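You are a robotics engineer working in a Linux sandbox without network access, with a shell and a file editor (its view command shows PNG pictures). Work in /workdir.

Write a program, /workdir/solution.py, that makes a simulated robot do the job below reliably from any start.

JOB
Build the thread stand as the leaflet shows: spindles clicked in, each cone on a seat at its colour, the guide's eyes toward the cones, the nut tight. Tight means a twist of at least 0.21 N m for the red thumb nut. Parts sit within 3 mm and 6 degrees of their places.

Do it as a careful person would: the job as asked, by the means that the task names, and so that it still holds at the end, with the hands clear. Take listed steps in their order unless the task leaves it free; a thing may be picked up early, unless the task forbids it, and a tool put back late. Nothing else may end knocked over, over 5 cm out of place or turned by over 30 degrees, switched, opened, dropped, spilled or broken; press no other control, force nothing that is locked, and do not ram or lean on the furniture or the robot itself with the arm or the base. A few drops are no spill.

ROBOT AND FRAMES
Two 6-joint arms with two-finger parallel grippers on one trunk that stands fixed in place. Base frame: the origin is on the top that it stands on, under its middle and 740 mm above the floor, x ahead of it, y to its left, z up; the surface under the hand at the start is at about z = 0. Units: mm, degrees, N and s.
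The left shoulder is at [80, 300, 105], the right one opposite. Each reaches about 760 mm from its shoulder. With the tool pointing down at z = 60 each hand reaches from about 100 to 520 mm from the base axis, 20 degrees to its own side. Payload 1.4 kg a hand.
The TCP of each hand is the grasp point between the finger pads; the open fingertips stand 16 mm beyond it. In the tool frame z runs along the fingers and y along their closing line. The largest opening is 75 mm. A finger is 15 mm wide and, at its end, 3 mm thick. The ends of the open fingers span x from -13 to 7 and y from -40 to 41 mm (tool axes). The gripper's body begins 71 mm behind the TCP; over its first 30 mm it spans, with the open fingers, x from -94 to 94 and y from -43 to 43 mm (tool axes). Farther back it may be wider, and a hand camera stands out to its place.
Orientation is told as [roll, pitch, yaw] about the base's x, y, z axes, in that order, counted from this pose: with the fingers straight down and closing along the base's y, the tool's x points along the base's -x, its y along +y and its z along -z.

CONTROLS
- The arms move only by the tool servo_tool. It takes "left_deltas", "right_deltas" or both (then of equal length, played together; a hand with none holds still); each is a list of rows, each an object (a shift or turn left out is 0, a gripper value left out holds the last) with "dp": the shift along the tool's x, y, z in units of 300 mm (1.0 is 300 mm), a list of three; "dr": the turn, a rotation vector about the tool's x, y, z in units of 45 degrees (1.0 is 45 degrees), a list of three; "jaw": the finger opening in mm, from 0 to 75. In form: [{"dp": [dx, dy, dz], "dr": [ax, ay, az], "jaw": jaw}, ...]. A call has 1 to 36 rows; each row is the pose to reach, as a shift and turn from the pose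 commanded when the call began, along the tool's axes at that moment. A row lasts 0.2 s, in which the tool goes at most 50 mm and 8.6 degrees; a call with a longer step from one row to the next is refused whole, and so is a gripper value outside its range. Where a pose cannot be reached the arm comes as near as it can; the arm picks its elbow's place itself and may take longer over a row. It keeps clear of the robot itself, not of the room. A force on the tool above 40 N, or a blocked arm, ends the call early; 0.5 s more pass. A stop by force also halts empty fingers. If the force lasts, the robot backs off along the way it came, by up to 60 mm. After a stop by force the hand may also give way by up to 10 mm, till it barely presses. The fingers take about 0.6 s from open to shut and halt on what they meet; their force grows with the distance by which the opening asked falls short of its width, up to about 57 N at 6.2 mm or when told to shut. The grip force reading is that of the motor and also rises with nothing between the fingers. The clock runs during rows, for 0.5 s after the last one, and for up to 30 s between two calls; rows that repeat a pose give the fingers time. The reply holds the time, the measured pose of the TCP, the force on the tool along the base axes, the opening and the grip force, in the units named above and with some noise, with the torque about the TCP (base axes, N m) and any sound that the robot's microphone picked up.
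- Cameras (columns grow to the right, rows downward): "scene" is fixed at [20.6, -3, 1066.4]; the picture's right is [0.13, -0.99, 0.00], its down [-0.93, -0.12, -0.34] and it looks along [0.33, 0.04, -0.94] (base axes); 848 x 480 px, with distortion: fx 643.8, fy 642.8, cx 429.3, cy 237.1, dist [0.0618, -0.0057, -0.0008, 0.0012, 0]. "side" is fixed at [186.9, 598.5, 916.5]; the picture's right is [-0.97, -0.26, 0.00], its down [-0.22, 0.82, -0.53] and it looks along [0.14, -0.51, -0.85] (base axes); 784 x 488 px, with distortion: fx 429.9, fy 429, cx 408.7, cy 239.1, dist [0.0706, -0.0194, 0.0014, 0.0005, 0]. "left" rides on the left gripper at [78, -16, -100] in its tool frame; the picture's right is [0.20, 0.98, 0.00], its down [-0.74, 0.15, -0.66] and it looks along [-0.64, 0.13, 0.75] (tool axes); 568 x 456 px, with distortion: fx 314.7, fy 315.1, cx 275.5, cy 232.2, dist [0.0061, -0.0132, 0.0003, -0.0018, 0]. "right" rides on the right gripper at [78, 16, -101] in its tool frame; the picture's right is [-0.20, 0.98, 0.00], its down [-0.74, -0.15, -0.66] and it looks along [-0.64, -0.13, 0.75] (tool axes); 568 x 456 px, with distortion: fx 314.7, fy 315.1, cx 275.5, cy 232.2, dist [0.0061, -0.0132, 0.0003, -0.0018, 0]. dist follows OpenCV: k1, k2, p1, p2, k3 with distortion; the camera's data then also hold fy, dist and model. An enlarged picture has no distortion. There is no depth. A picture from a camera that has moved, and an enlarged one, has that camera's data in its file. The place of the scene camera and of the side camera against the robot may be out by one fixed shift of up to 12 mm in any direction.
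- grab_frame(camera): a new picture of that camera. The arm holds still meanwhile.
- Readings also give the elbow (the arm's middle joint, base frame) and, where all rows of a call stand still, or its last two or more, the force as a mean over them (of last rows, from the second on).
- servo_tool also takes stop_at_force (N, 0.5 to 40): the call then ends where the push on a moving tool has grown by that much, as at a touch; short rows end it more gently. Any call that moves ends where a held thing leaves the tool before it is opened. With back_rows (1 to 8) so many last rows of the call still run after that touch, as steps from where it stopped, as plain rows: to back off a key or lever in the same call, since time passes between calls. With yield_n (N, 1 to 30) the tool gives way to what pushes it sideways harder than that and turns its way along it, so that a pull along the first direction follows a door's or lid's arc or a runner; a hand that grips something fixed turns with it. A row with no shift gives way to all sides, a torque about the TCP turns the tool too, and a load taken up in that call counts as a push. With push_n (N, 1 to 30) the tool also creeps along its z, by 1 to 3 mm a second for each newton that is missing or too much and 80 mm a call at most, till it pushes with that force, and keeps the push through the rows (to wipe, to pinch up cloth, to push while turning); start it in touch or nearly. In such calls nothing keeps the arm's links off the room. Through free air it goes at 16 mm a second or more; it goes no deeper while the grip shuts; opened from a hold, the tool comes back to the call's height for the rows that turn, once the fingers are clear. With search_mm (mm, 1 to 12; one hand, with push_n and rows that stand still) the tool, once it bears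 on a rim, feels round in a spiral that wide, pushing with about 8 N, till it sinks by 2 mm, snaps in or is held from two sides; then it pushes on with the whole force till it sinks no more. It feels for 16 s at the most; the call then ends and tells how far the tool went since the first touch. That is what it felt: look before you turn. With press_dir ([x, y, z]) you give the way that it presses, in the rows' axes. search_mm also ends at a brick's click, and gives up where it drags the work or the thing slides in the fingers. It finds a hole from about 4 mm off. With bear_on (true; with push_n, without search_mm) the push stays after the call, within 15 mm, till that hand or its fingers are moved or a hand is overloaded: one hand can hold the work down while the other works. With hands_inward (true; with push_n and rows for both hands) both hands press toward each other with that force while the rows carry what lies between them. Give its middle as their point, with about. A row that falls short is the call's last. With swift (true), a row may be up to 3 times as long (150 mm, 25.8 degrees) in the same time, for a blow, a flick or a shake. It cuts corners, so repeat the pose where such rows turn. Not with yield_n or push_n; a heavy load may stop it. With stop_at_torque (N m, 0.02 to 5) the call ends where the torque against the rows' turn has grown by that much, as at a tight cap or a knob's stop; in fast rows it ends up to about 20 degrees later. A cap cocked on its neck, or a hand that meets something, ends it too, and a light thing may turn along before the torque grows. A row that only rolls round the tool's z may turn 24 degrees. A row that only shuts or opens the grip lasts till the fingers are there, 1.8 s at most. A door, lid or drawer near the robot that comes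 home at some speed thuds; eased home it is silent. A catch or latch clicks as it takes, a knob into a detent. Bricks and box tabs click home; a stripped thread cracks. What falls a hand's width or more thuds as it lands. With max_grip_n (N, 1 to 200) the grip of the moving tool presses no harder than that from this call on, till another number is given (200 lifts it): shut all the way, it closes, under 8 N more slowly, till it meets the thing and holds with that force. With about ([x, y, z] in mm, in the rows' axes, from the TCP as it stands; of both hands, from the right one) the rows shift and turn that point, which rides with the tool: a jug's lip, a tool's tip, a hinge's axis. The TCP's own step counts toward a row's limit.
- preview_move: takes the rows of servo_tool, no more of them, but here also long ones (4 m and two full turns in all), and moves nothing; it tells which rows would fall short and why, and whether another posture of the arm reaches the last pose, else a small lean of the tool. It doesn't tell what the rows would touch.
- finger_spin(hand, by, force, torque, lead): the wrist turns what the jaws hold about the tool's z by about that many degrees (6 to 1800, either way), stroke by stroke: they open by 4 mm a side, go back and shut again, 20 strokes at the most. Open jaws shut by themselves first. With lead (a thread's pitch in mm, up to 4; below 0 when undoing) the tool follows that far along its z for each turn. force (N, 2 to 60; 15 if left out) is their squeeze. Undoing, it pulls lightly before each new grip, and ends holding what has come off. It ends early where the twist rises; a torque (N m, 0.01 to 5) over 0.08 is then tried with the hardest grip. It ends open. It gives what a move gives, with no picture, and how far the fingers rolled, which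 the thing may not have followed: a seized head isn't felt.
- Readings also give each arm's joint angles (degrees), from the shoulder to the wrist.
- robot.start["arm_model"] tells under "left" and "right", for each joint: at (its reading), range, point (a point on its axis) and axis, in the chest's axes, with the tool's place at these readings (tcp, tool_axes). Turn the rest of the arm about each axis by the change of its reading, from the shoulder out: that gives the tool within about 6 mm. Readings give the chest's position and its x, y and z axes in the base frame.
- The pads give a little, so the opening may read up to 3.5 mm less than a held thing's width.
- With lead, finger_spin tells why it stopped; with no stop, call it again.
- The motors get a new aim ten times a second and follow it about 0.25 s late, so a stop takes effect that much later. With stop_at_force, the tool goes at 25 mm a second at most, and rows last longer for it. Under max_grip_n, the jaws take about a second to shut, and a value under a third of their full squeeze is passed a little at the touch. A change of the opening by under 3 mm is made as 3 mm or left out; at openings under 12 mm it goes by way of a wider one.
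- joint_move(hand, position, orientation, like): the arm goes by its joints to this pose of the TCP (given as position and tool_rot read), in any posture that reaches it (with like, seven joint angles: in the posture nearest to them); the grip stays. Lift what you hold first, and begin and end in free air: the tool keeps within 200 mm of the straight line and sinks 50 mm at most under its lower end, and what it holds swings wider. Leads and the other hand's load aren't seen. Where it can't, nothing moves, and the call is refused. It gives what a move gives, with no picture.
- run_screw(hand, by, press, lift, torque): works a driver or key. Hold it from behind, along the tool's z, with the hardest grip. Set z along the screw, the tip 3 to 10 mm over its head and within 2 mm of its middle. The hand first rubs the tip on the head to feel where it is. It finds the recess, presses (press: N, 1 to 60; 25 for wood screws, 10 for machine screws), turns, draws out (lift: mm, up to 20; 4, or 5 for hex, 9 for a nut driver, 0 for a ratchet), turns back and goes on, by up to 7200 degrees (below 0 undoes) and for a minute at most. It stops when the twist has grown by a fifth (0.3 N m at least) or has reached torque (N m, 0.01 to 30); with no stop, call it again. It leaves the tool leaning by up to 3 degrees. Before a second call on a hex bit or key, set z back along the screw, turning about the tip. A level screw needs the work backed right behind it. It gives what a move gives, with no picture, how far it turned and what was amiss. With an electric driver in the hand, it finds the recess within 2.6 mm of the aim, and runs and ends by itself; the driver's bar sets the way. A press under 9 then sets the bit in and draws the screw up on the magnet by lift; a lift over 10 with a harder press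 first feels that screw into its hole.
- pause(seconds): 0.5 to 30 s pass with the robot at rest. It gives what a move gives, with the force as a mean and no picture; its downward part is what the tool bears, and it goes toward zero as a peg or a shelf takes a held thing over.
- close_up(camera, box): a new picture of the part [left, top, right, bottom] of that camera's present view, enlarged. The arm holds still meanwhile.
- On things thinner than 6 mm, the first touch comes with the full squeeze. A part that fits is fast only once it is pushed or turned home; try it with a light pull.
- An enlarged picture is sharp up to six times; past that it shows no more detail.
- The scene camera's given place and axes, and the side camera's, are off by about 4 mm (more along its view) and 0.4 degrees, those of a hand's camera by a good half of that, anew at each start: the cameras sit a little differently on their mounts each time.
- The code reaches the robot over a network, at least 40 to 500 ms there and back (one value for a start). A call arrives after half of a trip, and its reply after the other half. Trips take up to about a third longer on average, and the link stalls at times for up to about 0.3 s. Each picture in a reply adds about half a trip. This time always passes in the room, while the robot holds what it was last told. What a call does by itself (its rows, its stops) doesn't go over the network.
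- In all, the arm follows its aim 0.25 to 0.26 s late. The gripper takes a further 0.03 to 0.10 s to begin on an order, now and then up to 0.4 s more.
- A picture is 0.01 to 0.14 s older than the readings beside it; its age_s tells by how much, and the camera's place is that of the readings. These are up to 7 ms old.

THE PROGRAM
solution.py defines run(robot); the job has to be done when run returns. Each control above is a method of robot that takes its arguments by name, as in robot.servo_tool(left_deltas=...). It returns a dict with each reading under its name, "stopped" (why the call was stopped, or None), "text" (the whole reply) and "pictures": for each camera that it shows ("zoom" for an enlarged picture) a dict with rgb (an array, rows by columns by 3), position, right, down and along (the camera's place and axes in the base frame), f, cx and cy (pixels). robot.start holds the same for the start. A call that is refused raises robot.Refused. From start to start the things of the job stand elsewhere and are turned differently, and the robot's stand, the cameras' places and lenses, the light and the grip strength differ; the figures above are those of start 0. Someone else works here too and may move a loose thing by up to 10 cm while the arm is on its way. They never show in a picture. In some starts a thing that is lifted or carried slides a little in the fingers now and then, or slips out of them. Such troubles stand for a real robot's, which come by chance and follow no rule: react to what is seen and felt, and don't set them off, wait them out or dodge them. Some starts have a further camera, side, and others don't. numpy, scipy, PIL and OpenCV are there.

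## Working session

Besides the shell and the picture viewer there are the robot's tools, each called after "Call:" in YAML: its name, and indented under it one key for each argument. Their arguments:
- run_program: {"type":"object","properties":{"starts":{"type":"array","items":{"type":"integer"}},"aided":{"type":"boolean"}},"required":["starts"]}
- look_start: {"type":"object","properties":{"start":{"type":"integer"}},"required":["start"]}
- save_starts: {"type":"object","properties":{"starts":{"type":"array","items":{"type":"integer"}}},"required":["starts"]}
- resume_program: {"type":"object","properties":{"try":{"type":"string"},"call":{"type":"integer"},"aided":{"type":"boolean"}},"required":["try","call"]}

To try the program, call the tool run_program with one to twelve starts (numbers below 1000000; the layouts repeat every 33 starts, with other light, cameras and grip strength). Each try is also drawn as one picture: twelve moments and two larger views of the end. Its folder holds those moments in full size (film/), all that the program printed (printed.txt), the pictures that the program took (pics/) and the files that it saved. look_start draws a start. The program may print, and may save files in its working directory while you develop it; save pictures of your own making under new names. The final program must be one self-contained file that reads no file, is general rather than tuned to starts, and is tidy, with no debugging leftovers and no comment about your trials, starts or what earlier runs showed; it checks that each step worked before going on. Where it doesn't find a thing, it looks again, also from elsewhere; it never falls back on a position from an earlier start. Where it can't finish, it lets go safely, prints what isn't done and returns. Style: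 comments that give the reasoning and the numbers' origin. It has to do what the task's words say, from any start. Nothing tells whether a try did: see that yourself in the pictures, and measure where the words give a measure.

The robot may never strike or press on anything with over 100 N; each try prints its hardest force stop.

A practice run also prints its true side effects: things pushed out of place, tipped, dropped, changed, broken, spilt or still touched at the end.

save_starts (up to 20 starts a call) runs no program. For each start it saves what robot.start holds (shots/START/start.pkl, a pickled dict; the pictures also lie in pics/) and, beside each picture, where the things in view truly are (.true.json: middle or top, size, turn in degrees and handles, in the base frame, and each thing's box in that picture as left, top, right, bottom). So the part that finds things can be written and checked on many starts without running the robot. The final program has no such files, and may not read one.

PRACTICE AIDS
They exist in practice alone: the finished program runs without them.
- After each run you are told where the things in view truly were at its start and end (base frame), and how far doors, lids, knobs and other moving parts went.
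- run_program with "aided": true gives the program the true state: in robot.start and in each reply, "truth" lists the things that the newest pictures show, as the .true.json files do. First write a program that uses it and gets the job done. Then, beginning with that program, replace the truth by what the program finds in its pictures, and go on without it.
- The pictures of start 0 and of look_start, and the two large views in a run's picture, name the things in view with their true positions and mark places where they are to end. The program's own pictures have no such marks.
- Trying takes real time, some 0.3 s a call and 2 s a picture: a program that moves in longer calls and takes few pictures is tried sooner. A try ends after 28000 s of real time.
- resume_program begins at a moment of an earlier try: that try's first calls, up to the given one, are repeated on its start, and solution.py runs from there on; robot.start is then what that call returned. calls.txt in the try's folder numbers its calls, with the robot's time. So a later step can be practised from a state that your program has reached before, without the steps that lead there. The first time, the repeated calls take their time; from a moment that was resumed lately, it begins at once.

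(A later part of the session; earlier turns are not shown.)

```bash
cd /workdir; cat src/85_nut.py src/88_mending.py src/90_job.py
```

```text
# ----------------------------------------------------------------------------------------------
# The nut. No wrist can point straight down at that height, so the tilted hand swings round the
# stud, stroke by stroke. The thread is right-handed, with a pitch of 1 mm.
# ----------------------------------------------------------------------------------------------
TIGHT = 0.21 + 0.14  # N m: the job's twist, and a margin for what the joints' friction hides
MAST_PLAY = 4  # degrees each way, for 14 mm in a socket of 15
AJAR = 44  # the opening that clears the nut's corners on the way back


def stroke_span(cell, arm, grip, nut):
    """The widest span of headings (degrees, low to high) through which a grip can turn the nut."""
    headings = np.arange(0, 360, 5)
    q = arm.joints_for(np.stack([nut.T @ shift(0, 0, h) @ turn(2, headings * DEG) @ grip.pose for h in (1, 9)], 1))
    free = joint_room(q).min(1) > 4
    if free.any():
        free[free] = cell.room(arm, q[free, 0], AJAR, cell.standing(nut)) > 2.5
    # Two rounds, as a span may pass zero.
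    runs = [list(run) for is_free, run in itertools.groupby(range(2 * len(free)), lambda k: free[k % len(free)])
            if is_free]
    widest = max(runs, key=len, default=[0])
    # Strokes of over 90 degrees would save little.
    spare = max(5 * (widest[-1] - widest[0]) - 90, 0) / 2
    return 5 * widest[0] + spare, 5 * widest[-1] - spare


def sight_nut(view, nut, bar, others):
    """Measures the bar, which may have turned in its play, and then the nut on the stud above it.
    Returns both as seen."""
    seen_bar, seen_nut = bar.at(bar.T), nut.at(nut.T)
    sweep([view], seen_bar, turn(2, np.arange(-12, 12.1) * DEG), 4, 1, [*others, seen_nut])
    seen_bar.cov = spread(seen_bar.T, (0.3, 0.3, 3), (2, 2, 1.5))
    fit([view], [seen_bar], 2, [*others, seen_nut])
    seen_nut.T = seen_bar.T @ shift(0, 0, 12 + 7)
    sweep([view], seen_nut, KEYED, 9, 0.5, [*others, seen_bar], [UP])
    seen_nut.cov = spread(seen_nut.T, (1, 1, 0.01), (0.4, 0.4, 3))
    fit([view], [seen_nut], 2, [*others, seen_bar])
    note("nut", [view], [seen_nut, seen_bar], apply(inv(seen_bar.T), seen_nut.T[:3, 3]) - 12 * UP)
    if seen_bar.support < MATCH:
        raise Trouble("the bar does not show clearly")
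    if seen_nut.support < MATCH:
        raise Lost(nut, "is not on the stud")
    return seen_nut, seen_bar


class Strokes:
    """An arm's strokes round the stud. Headings are in degrees and fall as the nut goes down."""

    def __init__(self, cell, nut, bar):
        self.cell, self.nut, self.bar = cell, nut, bar
        self.goal = nut.T = nut.site.target.T @ nut.site.pose
        self.height = self.askew = 7.0
        spans = [(*stroke_span(cell, arm, grip, nut), arm, grip)
                 for arm in cell.arms for grip in KINDS[NUT].grips if grip.cost < 1]
        self.low, self.high, self.arm, self.grip = max(
            spans, key=lambda span: span[1] - span[0] - np.linalg.norm(span[2].tcp()[:3, 3] - nut.T[:3, 3]) / 30
            + cell.random.uniform(0, 20 * cell.whim))
        if self.high - self.low < 20:
            raise Trouble("no hand has room to turn the nut")
        self.middle = (self.low + self.high) / 2
        note("strokes", self.arm.name, self.low, self.high, self.arm.joints_for(self.tool(self.high)) / DEG)

    def tool(self, heading):
        return self.goal @ shift(0, 0, self.height + 1) @ turn(2, np.multiply(heading, DEG)) @ self.grip.pose

    def heading(self):
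        return self.middle + yaw_of(self.grip.pose @ inv(self.tool(self.middle)) @ self.arm.tcp() @ inv(self.grip.pose)) / DEG

    def come(self):
        arm, T = self.arm, self.tool(self.middle)
        self.cell.park(self.cell.other(arm))
        self.cell.travel(arm, arm.joints_for(T @ shift(0, 0, -free_length(arm, T, -T[:3, 2], 40))), AJAR)
        arm.glide(T, 12)

    def swing(self, heading, jaw, step=8.0, wait=1, **options):
        """Returns the twist (N m) with which the hand then turns the nut down."""
        start = self.heading()
        headings = np.linspace(start, heading, int(abs(heading - start) / step) + 2)[1:]
        self.arm.follow(self.arm.joints_for(self.tool(headings)), jaw, wait, **options)
        lever = self.goal[:3, 3] + 10 * UP - self.arm.tcp()[:3, 3]
        twist = self.arm.reading("wrist_torque") - np.cross(lever, self.arm.reading("contact_force")) / 1000
        note("swing", self.heading(), jaw, float(twist[2]), self.arm.reading("wrist_torque"), self.arm.reading("contact_force"),
             self.arm.gape(), twist_between(self.tool(self.heading()), self.arm.tcp()))
        return twist[2]

    def look(self):
        """With the fingers open: measures the nut's height, the stud's place and the bar's turn."""
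        cell = self.cell
        view = cell.view(self.arm, self.goal[:3, 3], 150)
        self.nut.T = shift(UP * self.height) @ self.goal
        nut, bar = sight_nut(view, self.nut, self.bar, cell.standing(self.nut, self.bar))
        self.bar.T, self.height = bar.T, max(apply(inv(bar.T), nut.T[:3, 3])[2] - 12, 0)
        self.goal = level(*(nut.T[:3, 3] - UP * self.height), yaw_of(self.goal))
        self.askew = wrap(yaw_of(bar.T) - yaw_of(cell.things[0].T)) / DEG

    def run_down(self):
        """Quick strokes till the twist rises with the nut down on the bar, which the pictures tell
        to about a mm. Returns the twist of the free nut."""
        twists, span, stopped = [], self.high - self.low, False
        for _ in range(15):
            self.swing(self.middle, AJAR)
            self.look()
            if self.height < (1.6 if stopped else 0.1):
                return np.median(twists) if twists else 0.1
            for _ in range(int(np.clip(self.height * 360 / span, 1, 900 / span))):
                self.swing(self.high, AJAR)
                try:
                    twists.append(self.swing(self.low, 0, max_grip_n=40, stop_at_torque=0.3))
                    self.height, stopped = max(self.height - span / 400, 0), False
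                except Stopped:
                    stopped = True
                    break
        raise Trouble("the nut does not run down the stud")

    def slacken(self):
        """Undoes the nut by 70 degrees, which frees the bar; each stroke loses 8 to the mast's play."""
        for _ in range(int(np.ceil(70 / (self.high - self.low - 8)))):
            self.swing(self.low, AJAR)
            self.swing(self.high, 0, max_grip_n=60)
        self.swing(self.middle, AJAR)
        self.look()

    def tighten(self, free):
        """Turns on by 8 degrees at a time, till the twist is high enough."""
        for _ in range(int(600 / (self.high - self.low)) + 1):
            self.swing(self.high, AJAR)
            self.arm.jaws(0, 6, max_grip_n=60)
            for heading in np.arange(self.high - 8, self.low - 1, -8):
                if self.swing(heading, 0, 3, 0) - free >= TIGHT:
                    return
        raise Trouble("the nut does not get tight")

    def square_up(self):
        """Turning the nut drags the mast round by its play, and the clamped bar with it. They are
        turned back with a grip that is too light to undo the nut."""
        for attempt in range(5):
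            self.arm.ramp([self.arm.q])
            self.arm.jaws(AJAR)
            self.look()
            if abs(self.askew) < 2.5 + attempt / 2:
                return
            self.arm.jaws(0, 8, max_grip_n=10)
            self.swing(self.heading() - 0.7 * self.askew, 0, 1.5, 0)
        raise Trouble("the bar stands askew")


def turn_bar(cell, bar, degrees):
    """Takes the bar beside the nut and turns it on the mast."""
    grips = bar_grips((-108, -36, 36, 108), (0,), 20, 12) + KINDS[BAR].grips
    options = stances(cell, bar, bar.T, 0, cell.standing(bar), itertools.product(cell.arms, grips), True)
    note("PLAN turn bar", degrees, sorted(round(cost, 1) for cost, _ in options.values())[:3])
    for arm, grip in sorted(options, key=lambda option: options[option][0])[:1]:
        cell.park(cell.other(arm))
        take_hold(cell, arm, bar, grip)
        try:
            arm.glide(bar.T @ turn(2, degrees * DEG) @ inv(arm.in_hand), 4)
        finally:
            let_go(cell, arm)


def screw_down(cell, nut, bar):
    strokes = Strokes(cell, nut, bar)
    strokes.come()
    free = strokes.run_down()
    # The strokes jog the loose bar round to the end of its play, all of 6 degrees, so it is set
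    # square on the mast before it is clamped. Undoing leaves the mast at its own end of play.
    strokes.slacken()
    if abs(strokes.askew - MAST_PLAY) > 2:
        draw_back(strokes.arm, nut)
        with contextlib.suppress(Trouble):
            turn_bar(cell, bar, MAST_PLAY - strokes.askew)
        strokes.come()
        strokes.look()
    strokes.tighten(free)
    strokes.square_up()
    if strokes.height > 1.8:
        raise Trouble("the nut is stuck above the bar")
    draw_back(strokes.arm, nut)


# ----------------------------------------------------------------------------------------------
# Mending: finding again what has been moved or dropped.
# ----------------------------------------------------------------------------------------------
STEEL = "white grey black"
SHOWS = {BASE: "white", SEAT: "grey", NUT: "red", SPINDLE: STEEL, MAST: STEEL, BAR: "black"}


def find_again(survey, thing, known, likely):
    """The best match for a thing, at one of the likely poses or in any way that it can lie."""
    tints, found = SHOWS.get(thing.shape, thing.name.split()[0]), []
    for T in likely:
        match = thing.at(T)
        if survey.confirm(match, known, (4,)) > 0.55 and match.seen > 40:
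            return match
    for tilt in RESTS[thing.shape]:
        upright = tilt in (0, 180) and thing.shape in (SEAT, NUT, CONE)
        poses = (KEYED if upright else yaws(6 if thing.size() < 150 else 3, 360 if tilt else 180)) @ resting(thing.shape, tilt)
        variants = {BAR: bar_rolls(0, -90), BASE: END_FOR_END}.get(thing.shape, KEYED)
        found.append(survey.find(thing.name, thing.shape, tints,
                                 shift(7 * UP * (thing.shape is BAR)) @ poses, known, variants))
    return max(filter(None, found), key=lambda match: match.merit, default=None)


def refind(cell, thing, likely):
    """Looks for a thing round its last place, then all over the table."""
    riders = [other for other in cell.things if other.site] if thing.shape is BASE else []
    known, views = cell.standing(thing, *riders), []
    here, span = thing.middle()[:2], 130 + thing.size() / 2
    cell.things.remove(thing) if thing.shape is not BASE else None
    cell.unknown = [Thing("somewhere", Shape([box((-span, span), (-span, span), (0, 105))]), shift(*here, 0))]
    try:
        for area in ((here - span, here + span), TABLE):
            views += look_over(cell, *area, 3)
            found = find_again(Survey(views, cell.tables, *area), thing, known, likely) if views else None
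            if found:
                break
        else:
            raise Trouble(f"the {thing.name} is nowhere to be seen")
    finally:
        cell.unknown = []
        cell.things.append(thing) if thing.shape is not BASE else None
    note("REFOUND", views[:4], [found], twist_between(thing.T, found.T)[3:])
    thing.T, thing.site = found.T, None
    for rider in sorted(riders, key=lambda rider: rider.site.target is not thing):
        rider.T = rider.site.target.T @ rider.site.pose


def back_off(cell, arm):
    """Gets a hand out of whatever it touches: a loaded one upward, an empty one along its axis."""
    if arm.held:
        if clearance([arm.held.at(arm.held.T[None])], cell.standing() + cell.fixtures)[0] < 20:
            lift(cell, arm, 20)
    elif cell.room(arm, arm.q[None])[0] < 15:
        arm.jaws(min(arm.gape() + GAPE, 75))
        T = arm.tcp()
        arm.glide(T @ shift(0, 0, -free_length(arm, T, -T[:3, 2], 50)), 10)


def recover(cell, trouble, part, site):
    for arm in cell.arms:
        back_off(cell, arm)
    if isinstance(trouble, Lost) and trouble.thing in cell.standing():
        for arm in cell.arms:
            if not arm.held:
                arm.jaws(75)
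        # A part that slips may drop back to where it was, or on into its place.
        refind(cell, trouble.thing, [part.home, site.target.T @ site.pose] if trouble.thing is part else [])


def stand_down(cell):
    """Puts down what the hands hold, and takes them out of the way."""
    for arm in cell.arms:
        with contextlib.suppress(Trouble):
            back_off(cell, arm)
        for T in itertools.islice(free_spots(cell, arm.held, cell.standing()), 40) if arm.held else ():
            for tilt in RESTS[arm.held.shape] if arm.held else ():
                with contextlib.suppress(Trouble):
                    if arm.held:
                        set_down(cell, arm, T @ resting(arm.held.shape, tilt))
    for arm in cell.arms + cell.arms:
        with contextlib.suppress(Trouble):
            cell.park(arm)


# ----------------------------------------------------------------------------------------------
# The job, in the leaflet's order.
# ----------------------------------------------------------------------------------------------
KIT = {BASE: 1, SPINDLE: 5, SEAT: 5, CONE: 5, MAST: 1, BAR: 1, NUT: 1, LEAFLET: 1}


def get_ready(cell):
    """Calibrates the arms and finds all things. Returns the colours of the five places."""
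    rise_from_start(cell)
    base, rack = first_look(cell)
    guess, sightings = base.T, {arm: [] for arm in cell.arms}
    cell.things = [base]
    # Till the survey, the hands keep above the cones, and higher still while they may be 3 cm off.
    mast_room = Thing("rack", Shape([box((-170, 170), (-55, 55), (0, 205))]), rack.T)
    cell.unknown = [canopy(125, True), mast_room]
    calibrate(cell, base, sightings, guess, 4, (240, 450), (30, 88))
    cell.unknown = [canopy(105, True), mast_room]
    calibrate(cell, base, sightings, guess, 5, (180, 330), (25, 88))
    views = []
    for _ in range(3):
        views += look_over(cell, *WORK_AREA, 2)
        things = find_all(cell, views)
        missing = collections.Counter(KIT) - collections.Counter(thing.shape for thing in things)
        note("found", len(views), things)
        if not missing:
            cell.things, cell.unknown = things, []
            colours = read_marks(cell, views)
            if colours:
                return colours
    raise Trouble("some parts are not to be seen")


def of_shape(cell, shape):
    return [thing for thing in cell.things if thing.shape is shape]


def leaflet_steps(cell, colours):
    """Each step is a list of places, each with the parts that may go there. The heights follow
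    from the parts' sizes: holes and socket end 6.5 mm above the table, a seat rests on a
    spindle's collar, and the 12 mm bar on the mast's shoulder."""
    base, (mast,) = cell.things[0], of_shape(cell, MAST)
    spindle_top = 6.5 + SPINDLE.high[2]
    cones = {thing.name: thing for thing in of_shape(cell, CONE)}
    return {
        "spindles": [(Site(base, shift(*hole, 6.5), PIN), of_shape(cell, SPINDLE)) for hole in HOLES],
        "seats": [(Site(base, shift(*hole, 21), spindle_top - 21), of_shape(cell, SEAT)) for hole in HOLES],
        "cones": [(Site(base, shift(*hole, 25), spindle_top - 25), [cones[f"{colour} cone"]])
                  for hole, colour in zip(HOLES, colours)],
        "mast": [(Site(base, shift(*SOCKET, 6.5), SOCKET_TOP - 6.5), [mast])],
        "bar": [(Site(mast, shift(0, 0, SHOULDER), MAST_TOP - SHOULDER), of_shape(cell, BAR))],
        "nut": [(Site(mast, shift(0, 0, SHOULDER + 12), MAST_TOP - SHOULDER - 12), of_shape(cell, NUT))],
    }


def stage_nut(cell, steps):
    """A nut that the finished stand would put out of reach is moved while it can be."""
    finished, poses = [], {cell.things[0]: cell.things[0].T}
    for site, parts in itertools.chain(*list(steps.values())[2:]):
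        poses[parts[0]] = poses[site.target] @ site.pose
        finished.append(parts[0].at(poses[parts[0]]))
    *finished, goal = finished
    later = finished + [thing for thing in cell.things if thing.shape not in KINDS]
    (site, (nut,)), = steps["nut"]
    cost = plan(cell, nut, goal.T, rise_for(nut, site), later, 1).cost
    if cost > AWKWARD:
        better, first, spot = plan_relay(cell, nut, goal.T, rise_for(nut, site), later)
        note("PLAN stage nut", cost, better, spot if spot is None else spot[:2, 3])
        if better < cost + 2:
            set_down(cell, take_up(cell, nut, first.moves), spot)


def fetch(cell, part, site):
    """Gets a part into a grip that suits its site, if need be by way of the table or the other
    hand. Returns the arm that has it."""
    goal, rise = site.target.T @ site.pose, rise_for(part, site)
    meeting.cache_clear()
    best = plan(cell, part, goal, rise)
    if best.cost > AWKWARD:
        cost, first, spot = plan_relay(cell, part, goal, rise)
        note("PLAN relay", part.name, best.cost, cost, [move.arm.name for move in first.moves], spot if spot is None else spot[:2, 3])
        if cost + 2 < best.cost:
            set_down(cell, take_up(cell, part, first.moves), spot)
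            best = plan(cell, part, goal, rise)
    if not best.moves:
        raise Trouble(f"no grip takes the {part.name} to its place")
    note("PLAN", part.name, best.cost, [(move.arm.name, move.grip.width, round(np.arccos(-move.grip.pose[2, 2]) / DEG)) for move in best.moves])
    return take_up(cell, part, best.moves)


def next_choice(cell, places):
    """The part and the place to do next. The places farthest from the robot come first, so that
    the hand need not reach over finished work, and what is hard to take waits till it has room.
    But the spindle beside the mast stays hard to take, so it gets the first choice of holes."""
    mast, = of_shape(cell, MAST)
    options = sorted(((k, part) for k, (_, parts) in enumerate(places) for part in parts if not part.site),
                     key=lambda option: -np.linalg.norm((cell.things[0].T @ places[option[0]][0].pose)[:2, 3]))
    beside = [(k, part) for k, part in options if part.shape is SPINDLE and np.linalg.norm((part.T - mast.T)[:2, 3]) < 55]
    for choices in (beside, options) if options[1:] else ():
        best = (AWKWARD, None)
        for k, part in choices[:15]:
            site = places[k][0]
            cost = plan(cell, part, site.target.T @ site.pose, rise_for(part, site), longest=1).cost
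            if cost < best[0]:
                best = (cost, (k, part))
            if cost < 3.5:
                break
        if best[1]:
            return best[1]
    return options[0]


def fit_part(cell, part, site):
    """Fetches and fits a part, mending what goes wrong."""
    for attempt in range(6):
        try:
            cell.whim = attempt / 2
            if not part.site:
                install(cell, fetch(cell, part, site), site)
                checkpoint(cell, part.name)
            if part.shape is NUT:
                screw_down(cell, part, *of_shape(cell, BAR))
            return
        except Trouble as trouble:
            print(f"Trouble with the {part.name}: {trouble}")
            note("TROUBLE", trouble, traceback.format_exc()[-600:])
            recover(cell, trouble, part, site)
        finally:
            cell.whim = 0
    raise Trouble(f"the {part.name} could not be fitted")


def build(cell, steps, undone):
    for name, places in steps.items():
        if name in undone:
            if name not in ("bar", "nut"):
                stage_nut(cell, steps)
            places = [(site, parts) for site, parts in places
                      if not any(part.site and np.allclose(part.site.pose[:3, 3], site.pose[:3, 3]) for part in parts)]
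            while places:
                k, part = next_choice(cell, places)
                fit_part(cell, part, places.pop(k)[0])
            undone.remove(name)


def run(robot):
    cell, undone = Cell(robot), ["spindles", "seats", "cones", "mast", "bar", "nut"]
    try:
        build(cell, leaflet_steps(cell, get_ready(cell)), undone)
        print("The thread stand is built.")
    except Trouble as trouble:
        print(f"Giving up, as {trouble}. Not done: {', '.join(undone)}.")
    stand_down(cell)
```

```bash
cd /workdir; cat src/45_armclass.py src/50_cell.py
```

```text
def eased(distance):
    """Shares of a way that is so many full rows long, with a soft start and end."""
    n = int(np.ceil(1.5 * distance)) + 1
    t = np.arange(1, n + 1) / n
    return t * t * (3 - 2 * t)


class Arm:
    """One arm: its readings (q), its command (aim), and the model that tells where it truly is."""

    def __init__(self, cell, name):
        self.cell, self.name = cell, name
        self.side = 1 if name == "right" else -1
        self.foot = shift(*cell.reply["arm_model"][name]["point"][0][:2], 0)
        self.errors = ERRORS[:, 0].copy()
        self.q = self.aim = solve_joints(self.foot, self.read_pose())
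        self.mount = inv(self.read_pose()) @ camera_pose(cell.reply["pictures"][name])
        self.way = np.zeros(6)  # on which side of its play each joint lies, -1 to 1
        self.held = self.in_hand = self.hold = None  # the part, its pose in the tool's frame, the opening

    def reading(self, what):
        return np.array(self.cell.reply[f"{self.name}_{what}"])

    def gape(self):
        return float(self.reading("gripper_width"))

    def read_pose(self):
        turned = Rotation.from_euler("xyz", self.reading("tool_rot"), degrees=True)
        return pose(turned.as_rotvec(), self.reading("position")) @ TOOL_DOWN

    def update(self):
        # The pose is the finer reading, but with the elbow near straight it leaves the joints in
        # doubt. So both count, each by its scatter: 0.05 degrees and 0.1 mm.
        q = solve_joints(self.foot, self.read_pose())
        read = (self.reading("joint angles")[[0, 1, 3, 4, 5, 6]] - (0, 0, 0, 0, 90, 0)) * DEG
        read[[0, 4, 5]] *= self.side
        frames = links(self.foot, q)
        J = jacobian(frames, frames[-1][:3, 3]) * np.repeat([1, 0.05 * DEG / 0.1], 3)[:, None]
        q = q + np.linalg.solve(J.T @ J + np.eye(6), read - q)
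        self.way = np.clip(self.way + (q - self.q) / (0.15 * DEG), -1, 1)
        self.q = q
        if self.held:
            self.held.T = self.tcp() @ self.in_hand

    # The model.
    def true_foot(self, errors):
        return self.foot @ pose((*errors[9:11] * DEG, 0), errors[6:9])

    def bias(self, q, way, errors):
        return (errors[:6] + errors[17:23] * gravity(links(self.foot, q)) + errors[23:] * way) * DEG

    def frames(self, q, way=0, errors=None):
        errors = self.errors if errors is None else errors
        return links(self.true_foot(errors), q + self.bias(q, way, errors))

    def lens_mount(self, errors=None):
        errors = self.errors if errors is None else errors
        return shift(errors[11:14]) @ self.mount @ pose(errors[14:17] * DEG)

    def tcp(self):
        return self.frames(self.q, self.way)[-1]

    def joints_for(self, T, way=0):
        """The readings at which the TCP is truly at T."""
        q = solve_joints(self.true_foot(self.errors), T)
        return q - self.bias(q - self.errors[:6] * DEG, way, self.errors)

    def body(self, q=None, opening=None):
        """The hand and the links as things, at present or for many postures."""
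        frames = self.frames(self.q, self.way) if q is None else self.frames(q)
        opening = self.gape() if opening is None else opening
        return [Thing("hand", hand_shape(2 * round(opening / 2)), frames[-1]),
                Thing("camera", CAMERA_CASE, frames[-1] @ self.lens_mount()),
                Thing("bracket", BRACKET, frames[-1]),
                *(Thing("link", LINKS[j], frames[j]) for j in (3, 2, 1, 0)),
                Thing("foot", KEEP_OUT[-1], self.true_foot(self.errors))]

    def own_room(self, postures, opening):
        """For each posture, how far the hand and its load keep from the arm's own body, both truly
        and by the readings, which the robot goes by. The hand's shape is 4 mm on the safe side."""
        gaps = []
        for frames, foot in ((self.frames(postures), self.true_foot(self.errors)), (links(self.foot, postures), self.foot)):
            parts = [(hand_shape(2 * round(opening / 2)), KEYED[0]), (CAMERA_CASE, self.mount)]
            parts += [(self.held.shape, self.in_hand)] if self.held else []
            for link, shape in zip((frames[1], frames[0], foot), KEEP_OUT):
                gaps.append(clearance([Thing("part", part, inv(link) @ frames[-1] @ T) for part, T in parts],
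                                      [Thing("link", shape, KEYED[0])]))
        return np.min(gaps, 0) + 4

    def parked(self):
        """High up and turned to its own side, where it is out of the way and of the pictures."""
        heading = -self.side * 50 * DEG
        place = self.foot[:3, 3] + (290 * np.cos(heading), 290 * np.sin(heading), 330)
        return self.joints_for(shift(place) @ tool_turn(heading, 40 * DEG))

    # Motion.
    def send(self, aims, jaw=None, **options):
        """Commands these postures, one to a row. A call's rows count from its first pose, so
        20 rows of 8 degrees keep their turn under half a circle."""
        path = np.vstack([self.aim, aims])
        poses = links(self.foot, path)[-1]
        steps = np.linalg.norm(twist_between(poses[:-1], poses[1:]).reshape(-1, 2, 3), axis=2)
        parts = (steps / (8.3 * DEG, 48)).max(1).astype(int) + 1
        aims = [aim for a, b, n in zip(path, path[1:], parts) for aim in np.linspace(a, b, n + 1)[1:]]
        for first in range(0, len(aims), 20):
            batch = np.array(aims[first:first + 20])
            rows = [{"dp": (T[:3, 3] / 300).tolist(),
                     "dr": (Rotation.from_matrix(T[:3, :3]).as_rotvec() / (45 * DEG)).tolist(),
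                     **({} if jaw is None else {"jaw": float(jaw)})}
                    for T in inv(links(self.foot, self.aim)[-1]) @ links(self.foot, batch)[-1]]
            reply = self.cell.call("servo_tool", **{self.name + "_deltas": rows}, **options)
            self.aim = batch[-1]
            stopped = reply["stopped"] or "out of reach" * ("out of reach" in reply["text"])
            if stopped:
                self.take_up_command()
            # A part that has only swung round between the pads still keeps them apart.
            if self.held and jaw is None and self.gape() < self.hold - 4:
                part, self.held = self.held, None
                raise Lost(part, "has slipped out of the fingers")
            if stopped:
                raise Stopped(f"the {self.name} arm stopped: {stopped}")

    def take_up_command(self):
        """Rows count from the command, which a stop leaves unknown. joint_move sets it anew."""
        T = links(self.foot, self.q)[-1]
        self.aim = self.q
        turned = Rotation.from_matrix((T @ TOOL_DOWN)[:3, :3]).as_euler("xyz", degrees=True)
        self.cell.call("joint_move", hand=self.name, position=T[:3, 3].tolist(),
                       orientation=turned.tolist())

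    def lead(self, lead, step):
        """How far the command must lead for a step. A joint that goes on keeps its lag; one that
        turns back gets a little less than its usual friction, as falling short is easier to mend."""
        onward = np.maximum(lead * np.sign(step), 0.75 * FRICTION)
        return np.sign(step) * np.where(np.abs(step) > 0.7 * DEG, FRICTION, np.minimum(onward, 2.5 * FRICTION))

    def follow(self, postures, jaw=None, wait=0, **options):
        """Goes through the postures, after some rows' wait for the fingers. Each joint's command
        leads by what its friction takes."""
        lead, resting, aims = self.aim - self.q, self.q, [self.aim] * wait
        for q in postures:
            moving = np.abs(q - resting) > 0.05 * DEG
            lead = np.where(moving, self.lead(lead, q - resting), lead)
            resting = np.where(moving, q, resting)
            aims.append(np.clip(resting + lead, LOW, HIGH))
        self.send(aims + aims[-1:], jaw, **options)

    def line_to(self, T, pace=25.0):
        """Postures along the straight line to T, up to pace mm apart."""
        start = self.tcp()
        twist = twist_between(start, T)
        rows = max(np.linalg.norm(twist[3:]) / pace, np.linalg.norm(twist[:3]) / (6 * DEG))
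        poses = np.array([nudged(start, twist * share) for share in eased(rows)])
        plain = self.joints_for(poses)
        if joint_room(plain).min() < 0.5:
            raise Trouble(f"the {self.name} arm cannot reach along that line")
        steps = np.diff(np.vstack([self.joints_for(start), plain]), axis=0)
        ways = itertools.accumulate(steps, lambda way, step: np.clip(way + step / (0.08 * DEG), -1, 1),
                                    initial=self.way)
        return self.joints_for(poses, np.array(list(ways))[1:])

    def glide(self, T, pace=25.0, jaw=None):
        self.follow(self.line_to(T, pace), jaw)

    def settle(self, T, within=0.5, point=(0, 0, 0)):
        """Brings a point on the hand (tool frame) to within so many mm of its place at T, seen
        from above. The big joints stick and slip by some mm, so the wrist does the last part."""
        for _ in range(5):
            here = apply(self.tcp(), point)
            miss = apply(T, point) - here
            if np.linalg.norm(miss) > 3:
                self.glide(T)
            elif np.linalg.norm(miss[:2]) > within:
                step = np.zeros(6)
                step[3:5] = np.linalg.solve(jacobian(self.frames(self.q), here)[3:5, 3:5], miss[:2])
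                self.follow([self.q + step])
            else:
                break

    def bear(self, T, point, force, torque=(0, 0, 0)):
        """The command at which the hand, held at T, presses on a point with this force (N) and
        torque (N m). Simply aiming deeper would push sideways as well."""
        q = self.joints_for(T)
        J = jacobian(self.frames(q), point)
        return q + (np.dot(torque, J[:3]) + np.dot(force, J[3:]) / 1000) / STIFFNESS

    def ramp(self, aims, step=1.0):
        """Moves the command through these postures, by some degrees a row, and rests."""
        rows = [self.aim]
        for aim in aims:
            rows += list(np.linspace(rows[-1], aim, int(np.abs(aim - rows[-1]).max() / (step * DEG)) + 2)[1:])
        self.send(rows[1:] + rows[-1:] * 2)

    def jaws(self, opening, rows=4, **options):
        self.send([self.aim] * rows, opening, **options)


# ----------------------------------------------------------------------------------------------
# The cell: both arms, the cameras and all that is known to stand on the table.
# ----------------------------------------------------------------------------------------------
FAR = 45.0  # clearances beyond this all count the same


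def clearance(movers, obstacles):
    """The least gap between the movers, which have many poses each, and the obstacles."""
    points = np.concatenate([apply(m.T, m.shape.skin) for m in movers], -2).astype(np.float32)
    gaps = np.full(len(points), FAR)
    low, high = points.min(1), points.max(1)
    for thing in obstacles:
        corners = apply(thing.T, thing.shape.corners)
        lo, hi = corners.min(0) - FAR, corners.max(0) + FAR
        rows = np.flatnonzero(((high > lo) & (low < hi)).all(1))
        row, column = np.nonzero(((points[rows] > lo) & (points[rows] < hi)).all(2))
        if len(row):
            np.minimum.at(gaps, rows[row], thing.shape.gap(apply(inv(thing.T), points[rows[row], column])))
    return gaps


def canopy(height, with_leaflet=False):
    """Room to keep out of where it is not known what stands there: the table up to some height,
    and the strip beyond the arms' reach in which a leaflet may lean."""
    solids = [box((130, 900), (-900, 900), (0, height))]
    if with_leaflet:
        solids.append(Solid([(x, y, z) for y in (-900, 900) for x, z in ((510, 0), (670, 280), (900, 280), (900, 0))]))
    return Thing("canopy", Shape(solids), np.eye(4))


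class Cell:
    def __init__(self, robot):
        self.robot, self.reply = robot, robot.start
        self.random = np.random.default_rng(0)
        self.arms = [Arm(self, "left"), Arm(self, "right")]
        self.fixed = {name: picture for name, picture in robot.start["pictures"].items()
                      if name not in ("left", "right")}
        self.places = {name: camera_pose(picture) for name, picture in self.fixed.items()}
        self.lenses = {name: Lens(picture) for name, picture in robot.start["pictures"].items()}
        self.things, self.tables, self.clicks = [], {}, 0
        # The table, sunk a little as fingertips have to work right on it, and the scene camera's pole.
        self.fixtures = [Thing("table", Shape([box((-500, 1500), (-1500, 1500), (-100, -10))]), np.eye(4)),
                         Thing("pole", Shape([drum((65, 0), (65, 70)), drum((40, 0), (40, 1000))]), np.eye(4))]
        self.unknown = [canopy(205, True)]
        self.whim = 0.0  # chance in the plans' costs, so that a new attempt differs from one that failed

    def call(self, name, **arguments):
        try:
            reply = getattr(self.robot, name)(**arguments)
        except self.robot.Refused as refusal:
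            raise Trouble(f"{name} was refused: {refusal}")
        self.clicks += any(sound in reply["text"].partition("heard")[2] for sound in ("snap", "click"))
        if "left_position" in reply:
            self.reply = reply
            for arm in self.arms:
                arm.update()
        return reply

    def other(self, arm):
        return self.arms[arm is self.arms[0]]

    # Pictures.
    def view(self, eye, about=None, width=None):
        """A picture by an arm or a fixed camera; enlarged if a point and a width (mm) are given."""
        name = eye.name if isinstance(eye, Arm) else eye
        T = eye.tcp() @ eye.lens_mount() if isinstance(eye, Arm) else self.places[name]
        lens = self.lenses[name]
        if about is None:
            picture = self.call("grab_frame", camera=name)["pictures"][name]
        else:
            local = apply(inv(T), about)
            # Six times is the most that an enlarged picture resolves.
            half = np.clip(width / 2 * lens.focal[0] / max(local[2], 30), lens.size[1] / 12, lens.size[1] / 2)
            half = half * lens.size / lens.size[1]
            middle = np.clip(lens.project(local), half, lens.size - half)
            frame = [int(round(v)) for v in (*(middle - half), *(middle + half))]
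            picture = self.call("close_up", camera=name, box=frame)["pictures"]["zoom"]
        return View(picture, Thing(name, None, T), self.blockers(eye))

    def blockers(self, eye):
        return [part for arm in self.arms for part in arm.body()
                if not (arm is eye and part.name in ("camera", "bracket"))] + self.fixtures[1:] * (eye != "scene")

    # Keeping clear.
    def standing(self, *without):
        held = [arm.held for arm in self.arms]
        return [thing for thing in self.things if thing not in held and thing not in without]

    @contextlib.contextmanager
    def avoiding(self, things):
        before, self.unknown = self.unknown, self.unknown + things
        try:
            yield
        finally:
            self.unknown = before

    def room(self, arm, postures, opening=None, around=None):
        """For each posture, the arm's clearance. Unless the obstacles are given, all count, and
        so does what the arm carries."""
        opening = arm.gape() if opening is None else opening
        hand, camera, bracket, wrist, forearm = arm.body(postures, opening)[:5]
        movers = [hand, camera, bracket]
        if around is None:
            other = self.other(arm)
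            around = self.standing() + self.unknown + other.body() + [other.held] * bool(other.held)
            movers += [arm.held.at(hand.T @ arm.in_hand)] if arm.held else []
        around = around + self.fixtures
        # The links are only roughly known, so they keep 10 mm more.
        return np.min([arm.own_room(postures, opening), clearance(movers, around),
                       clearance([wrist, forearm], around) - 10, clearance([camera], self.fixtures) - 10], 0)

    def raised(self, arm, q, rise):
        """The posture with the hand so much higher; it tips outward where the wrist runs out."""
        T = arm.frames(q)[-1]
        inward = unit((arm.foot[:3, 3] - T[:3, 3]) * (1, 1, 0))
        for pull in (0, 30, 60, 100, 150):
            high = arm.joints_for(shift(UP * rise + inward * pull) @ T)
            if np.isfinite(high).all():
                return np.clip(high, LOW + 3 * DEG, HIGH - 3 * DEG)
        return q

    def rows_through(self, arm, corners):
        """Postures along straight lines in joint space, paced to 40 mm and 7 degrees a row."""
        fine = np.vstack([np.linspace(a, b, 30) for a, b in zip(corners, corners[1:])])
        poses = links(arm.foot, fine)[-1]
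        steps = twist_between(poses[:-1], poses[1:])
        rows = np.maximum.reduce([np.linalg.norm(steps[:, 3:], axis=1) / 40,
                                  np.linalg.norm(steps[:, :3], axis=1) / (7 * DEG),
                                  np.abs(np.diff(fine, axis=0)).max(1) / (9 * DEG)])
        done = np.r_[0, np.cumsum(rows + 1e-9)]
        # Three rows to speed up and three to slow down.
        speeds = np.minimum(1, np.minimum(*(np.arange(1, int(done[-1]) + 5)[::k] for k in (1, -1))) / 4)
        marks = np.cumsum(speeds) / speeds.sum() * done[-1]
        return np.stack([np.interp(marks, done, joint) for joint in fine.T], 1)

    def detours(self, arm, goal):
        """Lists of postures on the way to a goal: none, then both ends raised more and more, then
        with a posture in between that is drawn by lot."""
        heights = [arm.frames(q)[-1][2, 3] for q in (arm.q, goal)]
        yield []
        for height in (140, 200, 260, 320, 400):
            yield [self.raised(arm, q, max(height - z, 25)) for q, z in zip((arm.q, goal), heights)]
        vias = self.random.normal((arm.q + goal) / 2, 0.6, (400, 6))
        vias = vias[(joint_room(vias) > 5) & (links(arm.foot, vias)[-1][:, 2, 3] > 200)]
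        for k, via in enumerate(itertools.islice(self.free(arm, vias), 30)):
            rise = (0, 60, 120)[k % 3]
            yield [self.raised(arm, arm.q, rise), via, self.raised(arm, goal, rise)] if rise else [via]

    def route(self, arm, goal, opening=None, tries=36):
        """Rows to a posture that keep 25 mm from all things, less only near the two ends."""
        if joint_room(goal) < 0:
            return None
        best = (-np.inf, None)
        for tried, detour in enumerate(itertools.islice(self.detours(arm, goal), tries)):
            rows = self.rows_through(arm, [arm.q, *detour, goal])
            path = np.vstack([arm.q, rows])
            checked = np.vstack([path[0], np.stack([(path[1:] + path[:-1]) / 2, path[1:]], 1).reshape(-1, 6)])
            gaps = self.room(arm, checked, opening)
            places = links(arm.foot, checked)[-1][:, :3, 3]
            ends = [gaps[k] - 3 + 0.2 * np.linalg.norm(places - places[k], axis=1) for k in (0, -1)]
            spare = (gaps - np.minimum(np.minimum(*ends), 25)).min()
            if spare > best[0]:
                best = (spare, rows)
            if best[0] >= (0 if tried < 5 else -5):
                break
        return best[1] if best[0] > -8 else None

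    def travel(self, arm, goal, opening=None):
        rows = self.route(arm, goal, opening)
        if rows is None:
            raise Trouble(f"no free way for the {arm.name} arm")
        arm.follow(rows, opening)

    def park(self, arm):
        if np.abs(arm.parked() - arm.q).max() > 3 * DEG:
            self.travel(arm, arm.parked())

    # Looking.
    def outlooks(self, arm, target, distance, elevation, bearing=(-180, 180), count=20000):
        """Postures in which the hand's camera has the target in the half of its picture that
        the fingers leave free. The ranges tell where the camera may be, seen from the target."""
        far = self.random.uniform(*distance, count)
        up, around, roll, pitch, pan = (self.random.uniform(*span, count) * DEG for span in
                                        (elevation, bearing, (-180, 180), (-27, -12), (-20, 20)))
        T = shift(target) @ turn(2, around) @ turn(1, -up - np.pi / 2)
        T[:, :3, 3] -= T[:, :3, 2] * far[:, None]
        postures = arm.joints_for(T @ turn(2, roll) @ turn(1, pan) @ turn(0, pitch) @ inv(arm.lens_mount()))
        # Near its own foot the arm would refuse to go on.
        frames = links(arm.foot, np.nan_to_num(postures))
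        outside = np.min([np.linalg.norm((T[:, :2, 3] - arm.foot[:2, 3]), axis=1)
                          for T in (frames[-1], frames[-1] @ arm.mount)], 0) > 150
        return postures[(joint_room(postures) > 6) & outside & (np.abs(postures[:, 0]) < 100 * DEG)]

    def sight(self, arm, q, points, things, farthest=np.inf):
        """Which of the points the arm's camera would see from this posture."""
        hand, _, _, *arm_links = arm.body(q)
        T, lens = hand.T @ arm.lens_mount(), self.lenses[arm.name]
        local = apply(inv(T), points)
        seen = lens.holds(lens.project(local), 10) & (local[:, 2] > 0) & (np.linalg.norm(local, axis=1) < farthest)
        seen[seen] = ~hidden(points[seen], T[:3, 3], [hand, *arm_links, *self.other(arm).body(), *things])
        return seen

    def go_and_look(self, arm, postures, points, things, costs=0.0, needed=0.85):
        """Goes to the nearest of the postures that is free and shows the points."""
        costs = costs + np.linalg.norm((postures - arm.q) * (1, 1, 1, 0.7, 0.7, 0.5), axis=1)
        ranked = []
        for q in itertools.islice(self.free(arm, postures[np.argsort(costs)]), 120):
            share = self.sight(arm, q, points, things).mean()
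            if share > 0.3:
                ranked.append((-min(share, needed), len(ranked), q))
            if sum(entry[0] == -needed for entry in ranked) == 3:
                break
        for _, _, q in sorted(ranked)[:6]:
            rows = self.route(arm, q, tries=6)
            if rows is not None:
                arm.follow(rows)
                return True
        return False

    def free(self, arm, postures):
        """Those of the postures, in their order, that keep 20 mm from everything."""
        for first in range(0, len(postures), 40):
            batch = postures[first:first + 40]
            # A camera has no need to dip among the cones.
            above = clearance(arm.body(batch)[:2], [canopy(105)])
            yield from batch[np.minimum(self.room(arm, batch) - 10, above) > 20]
```

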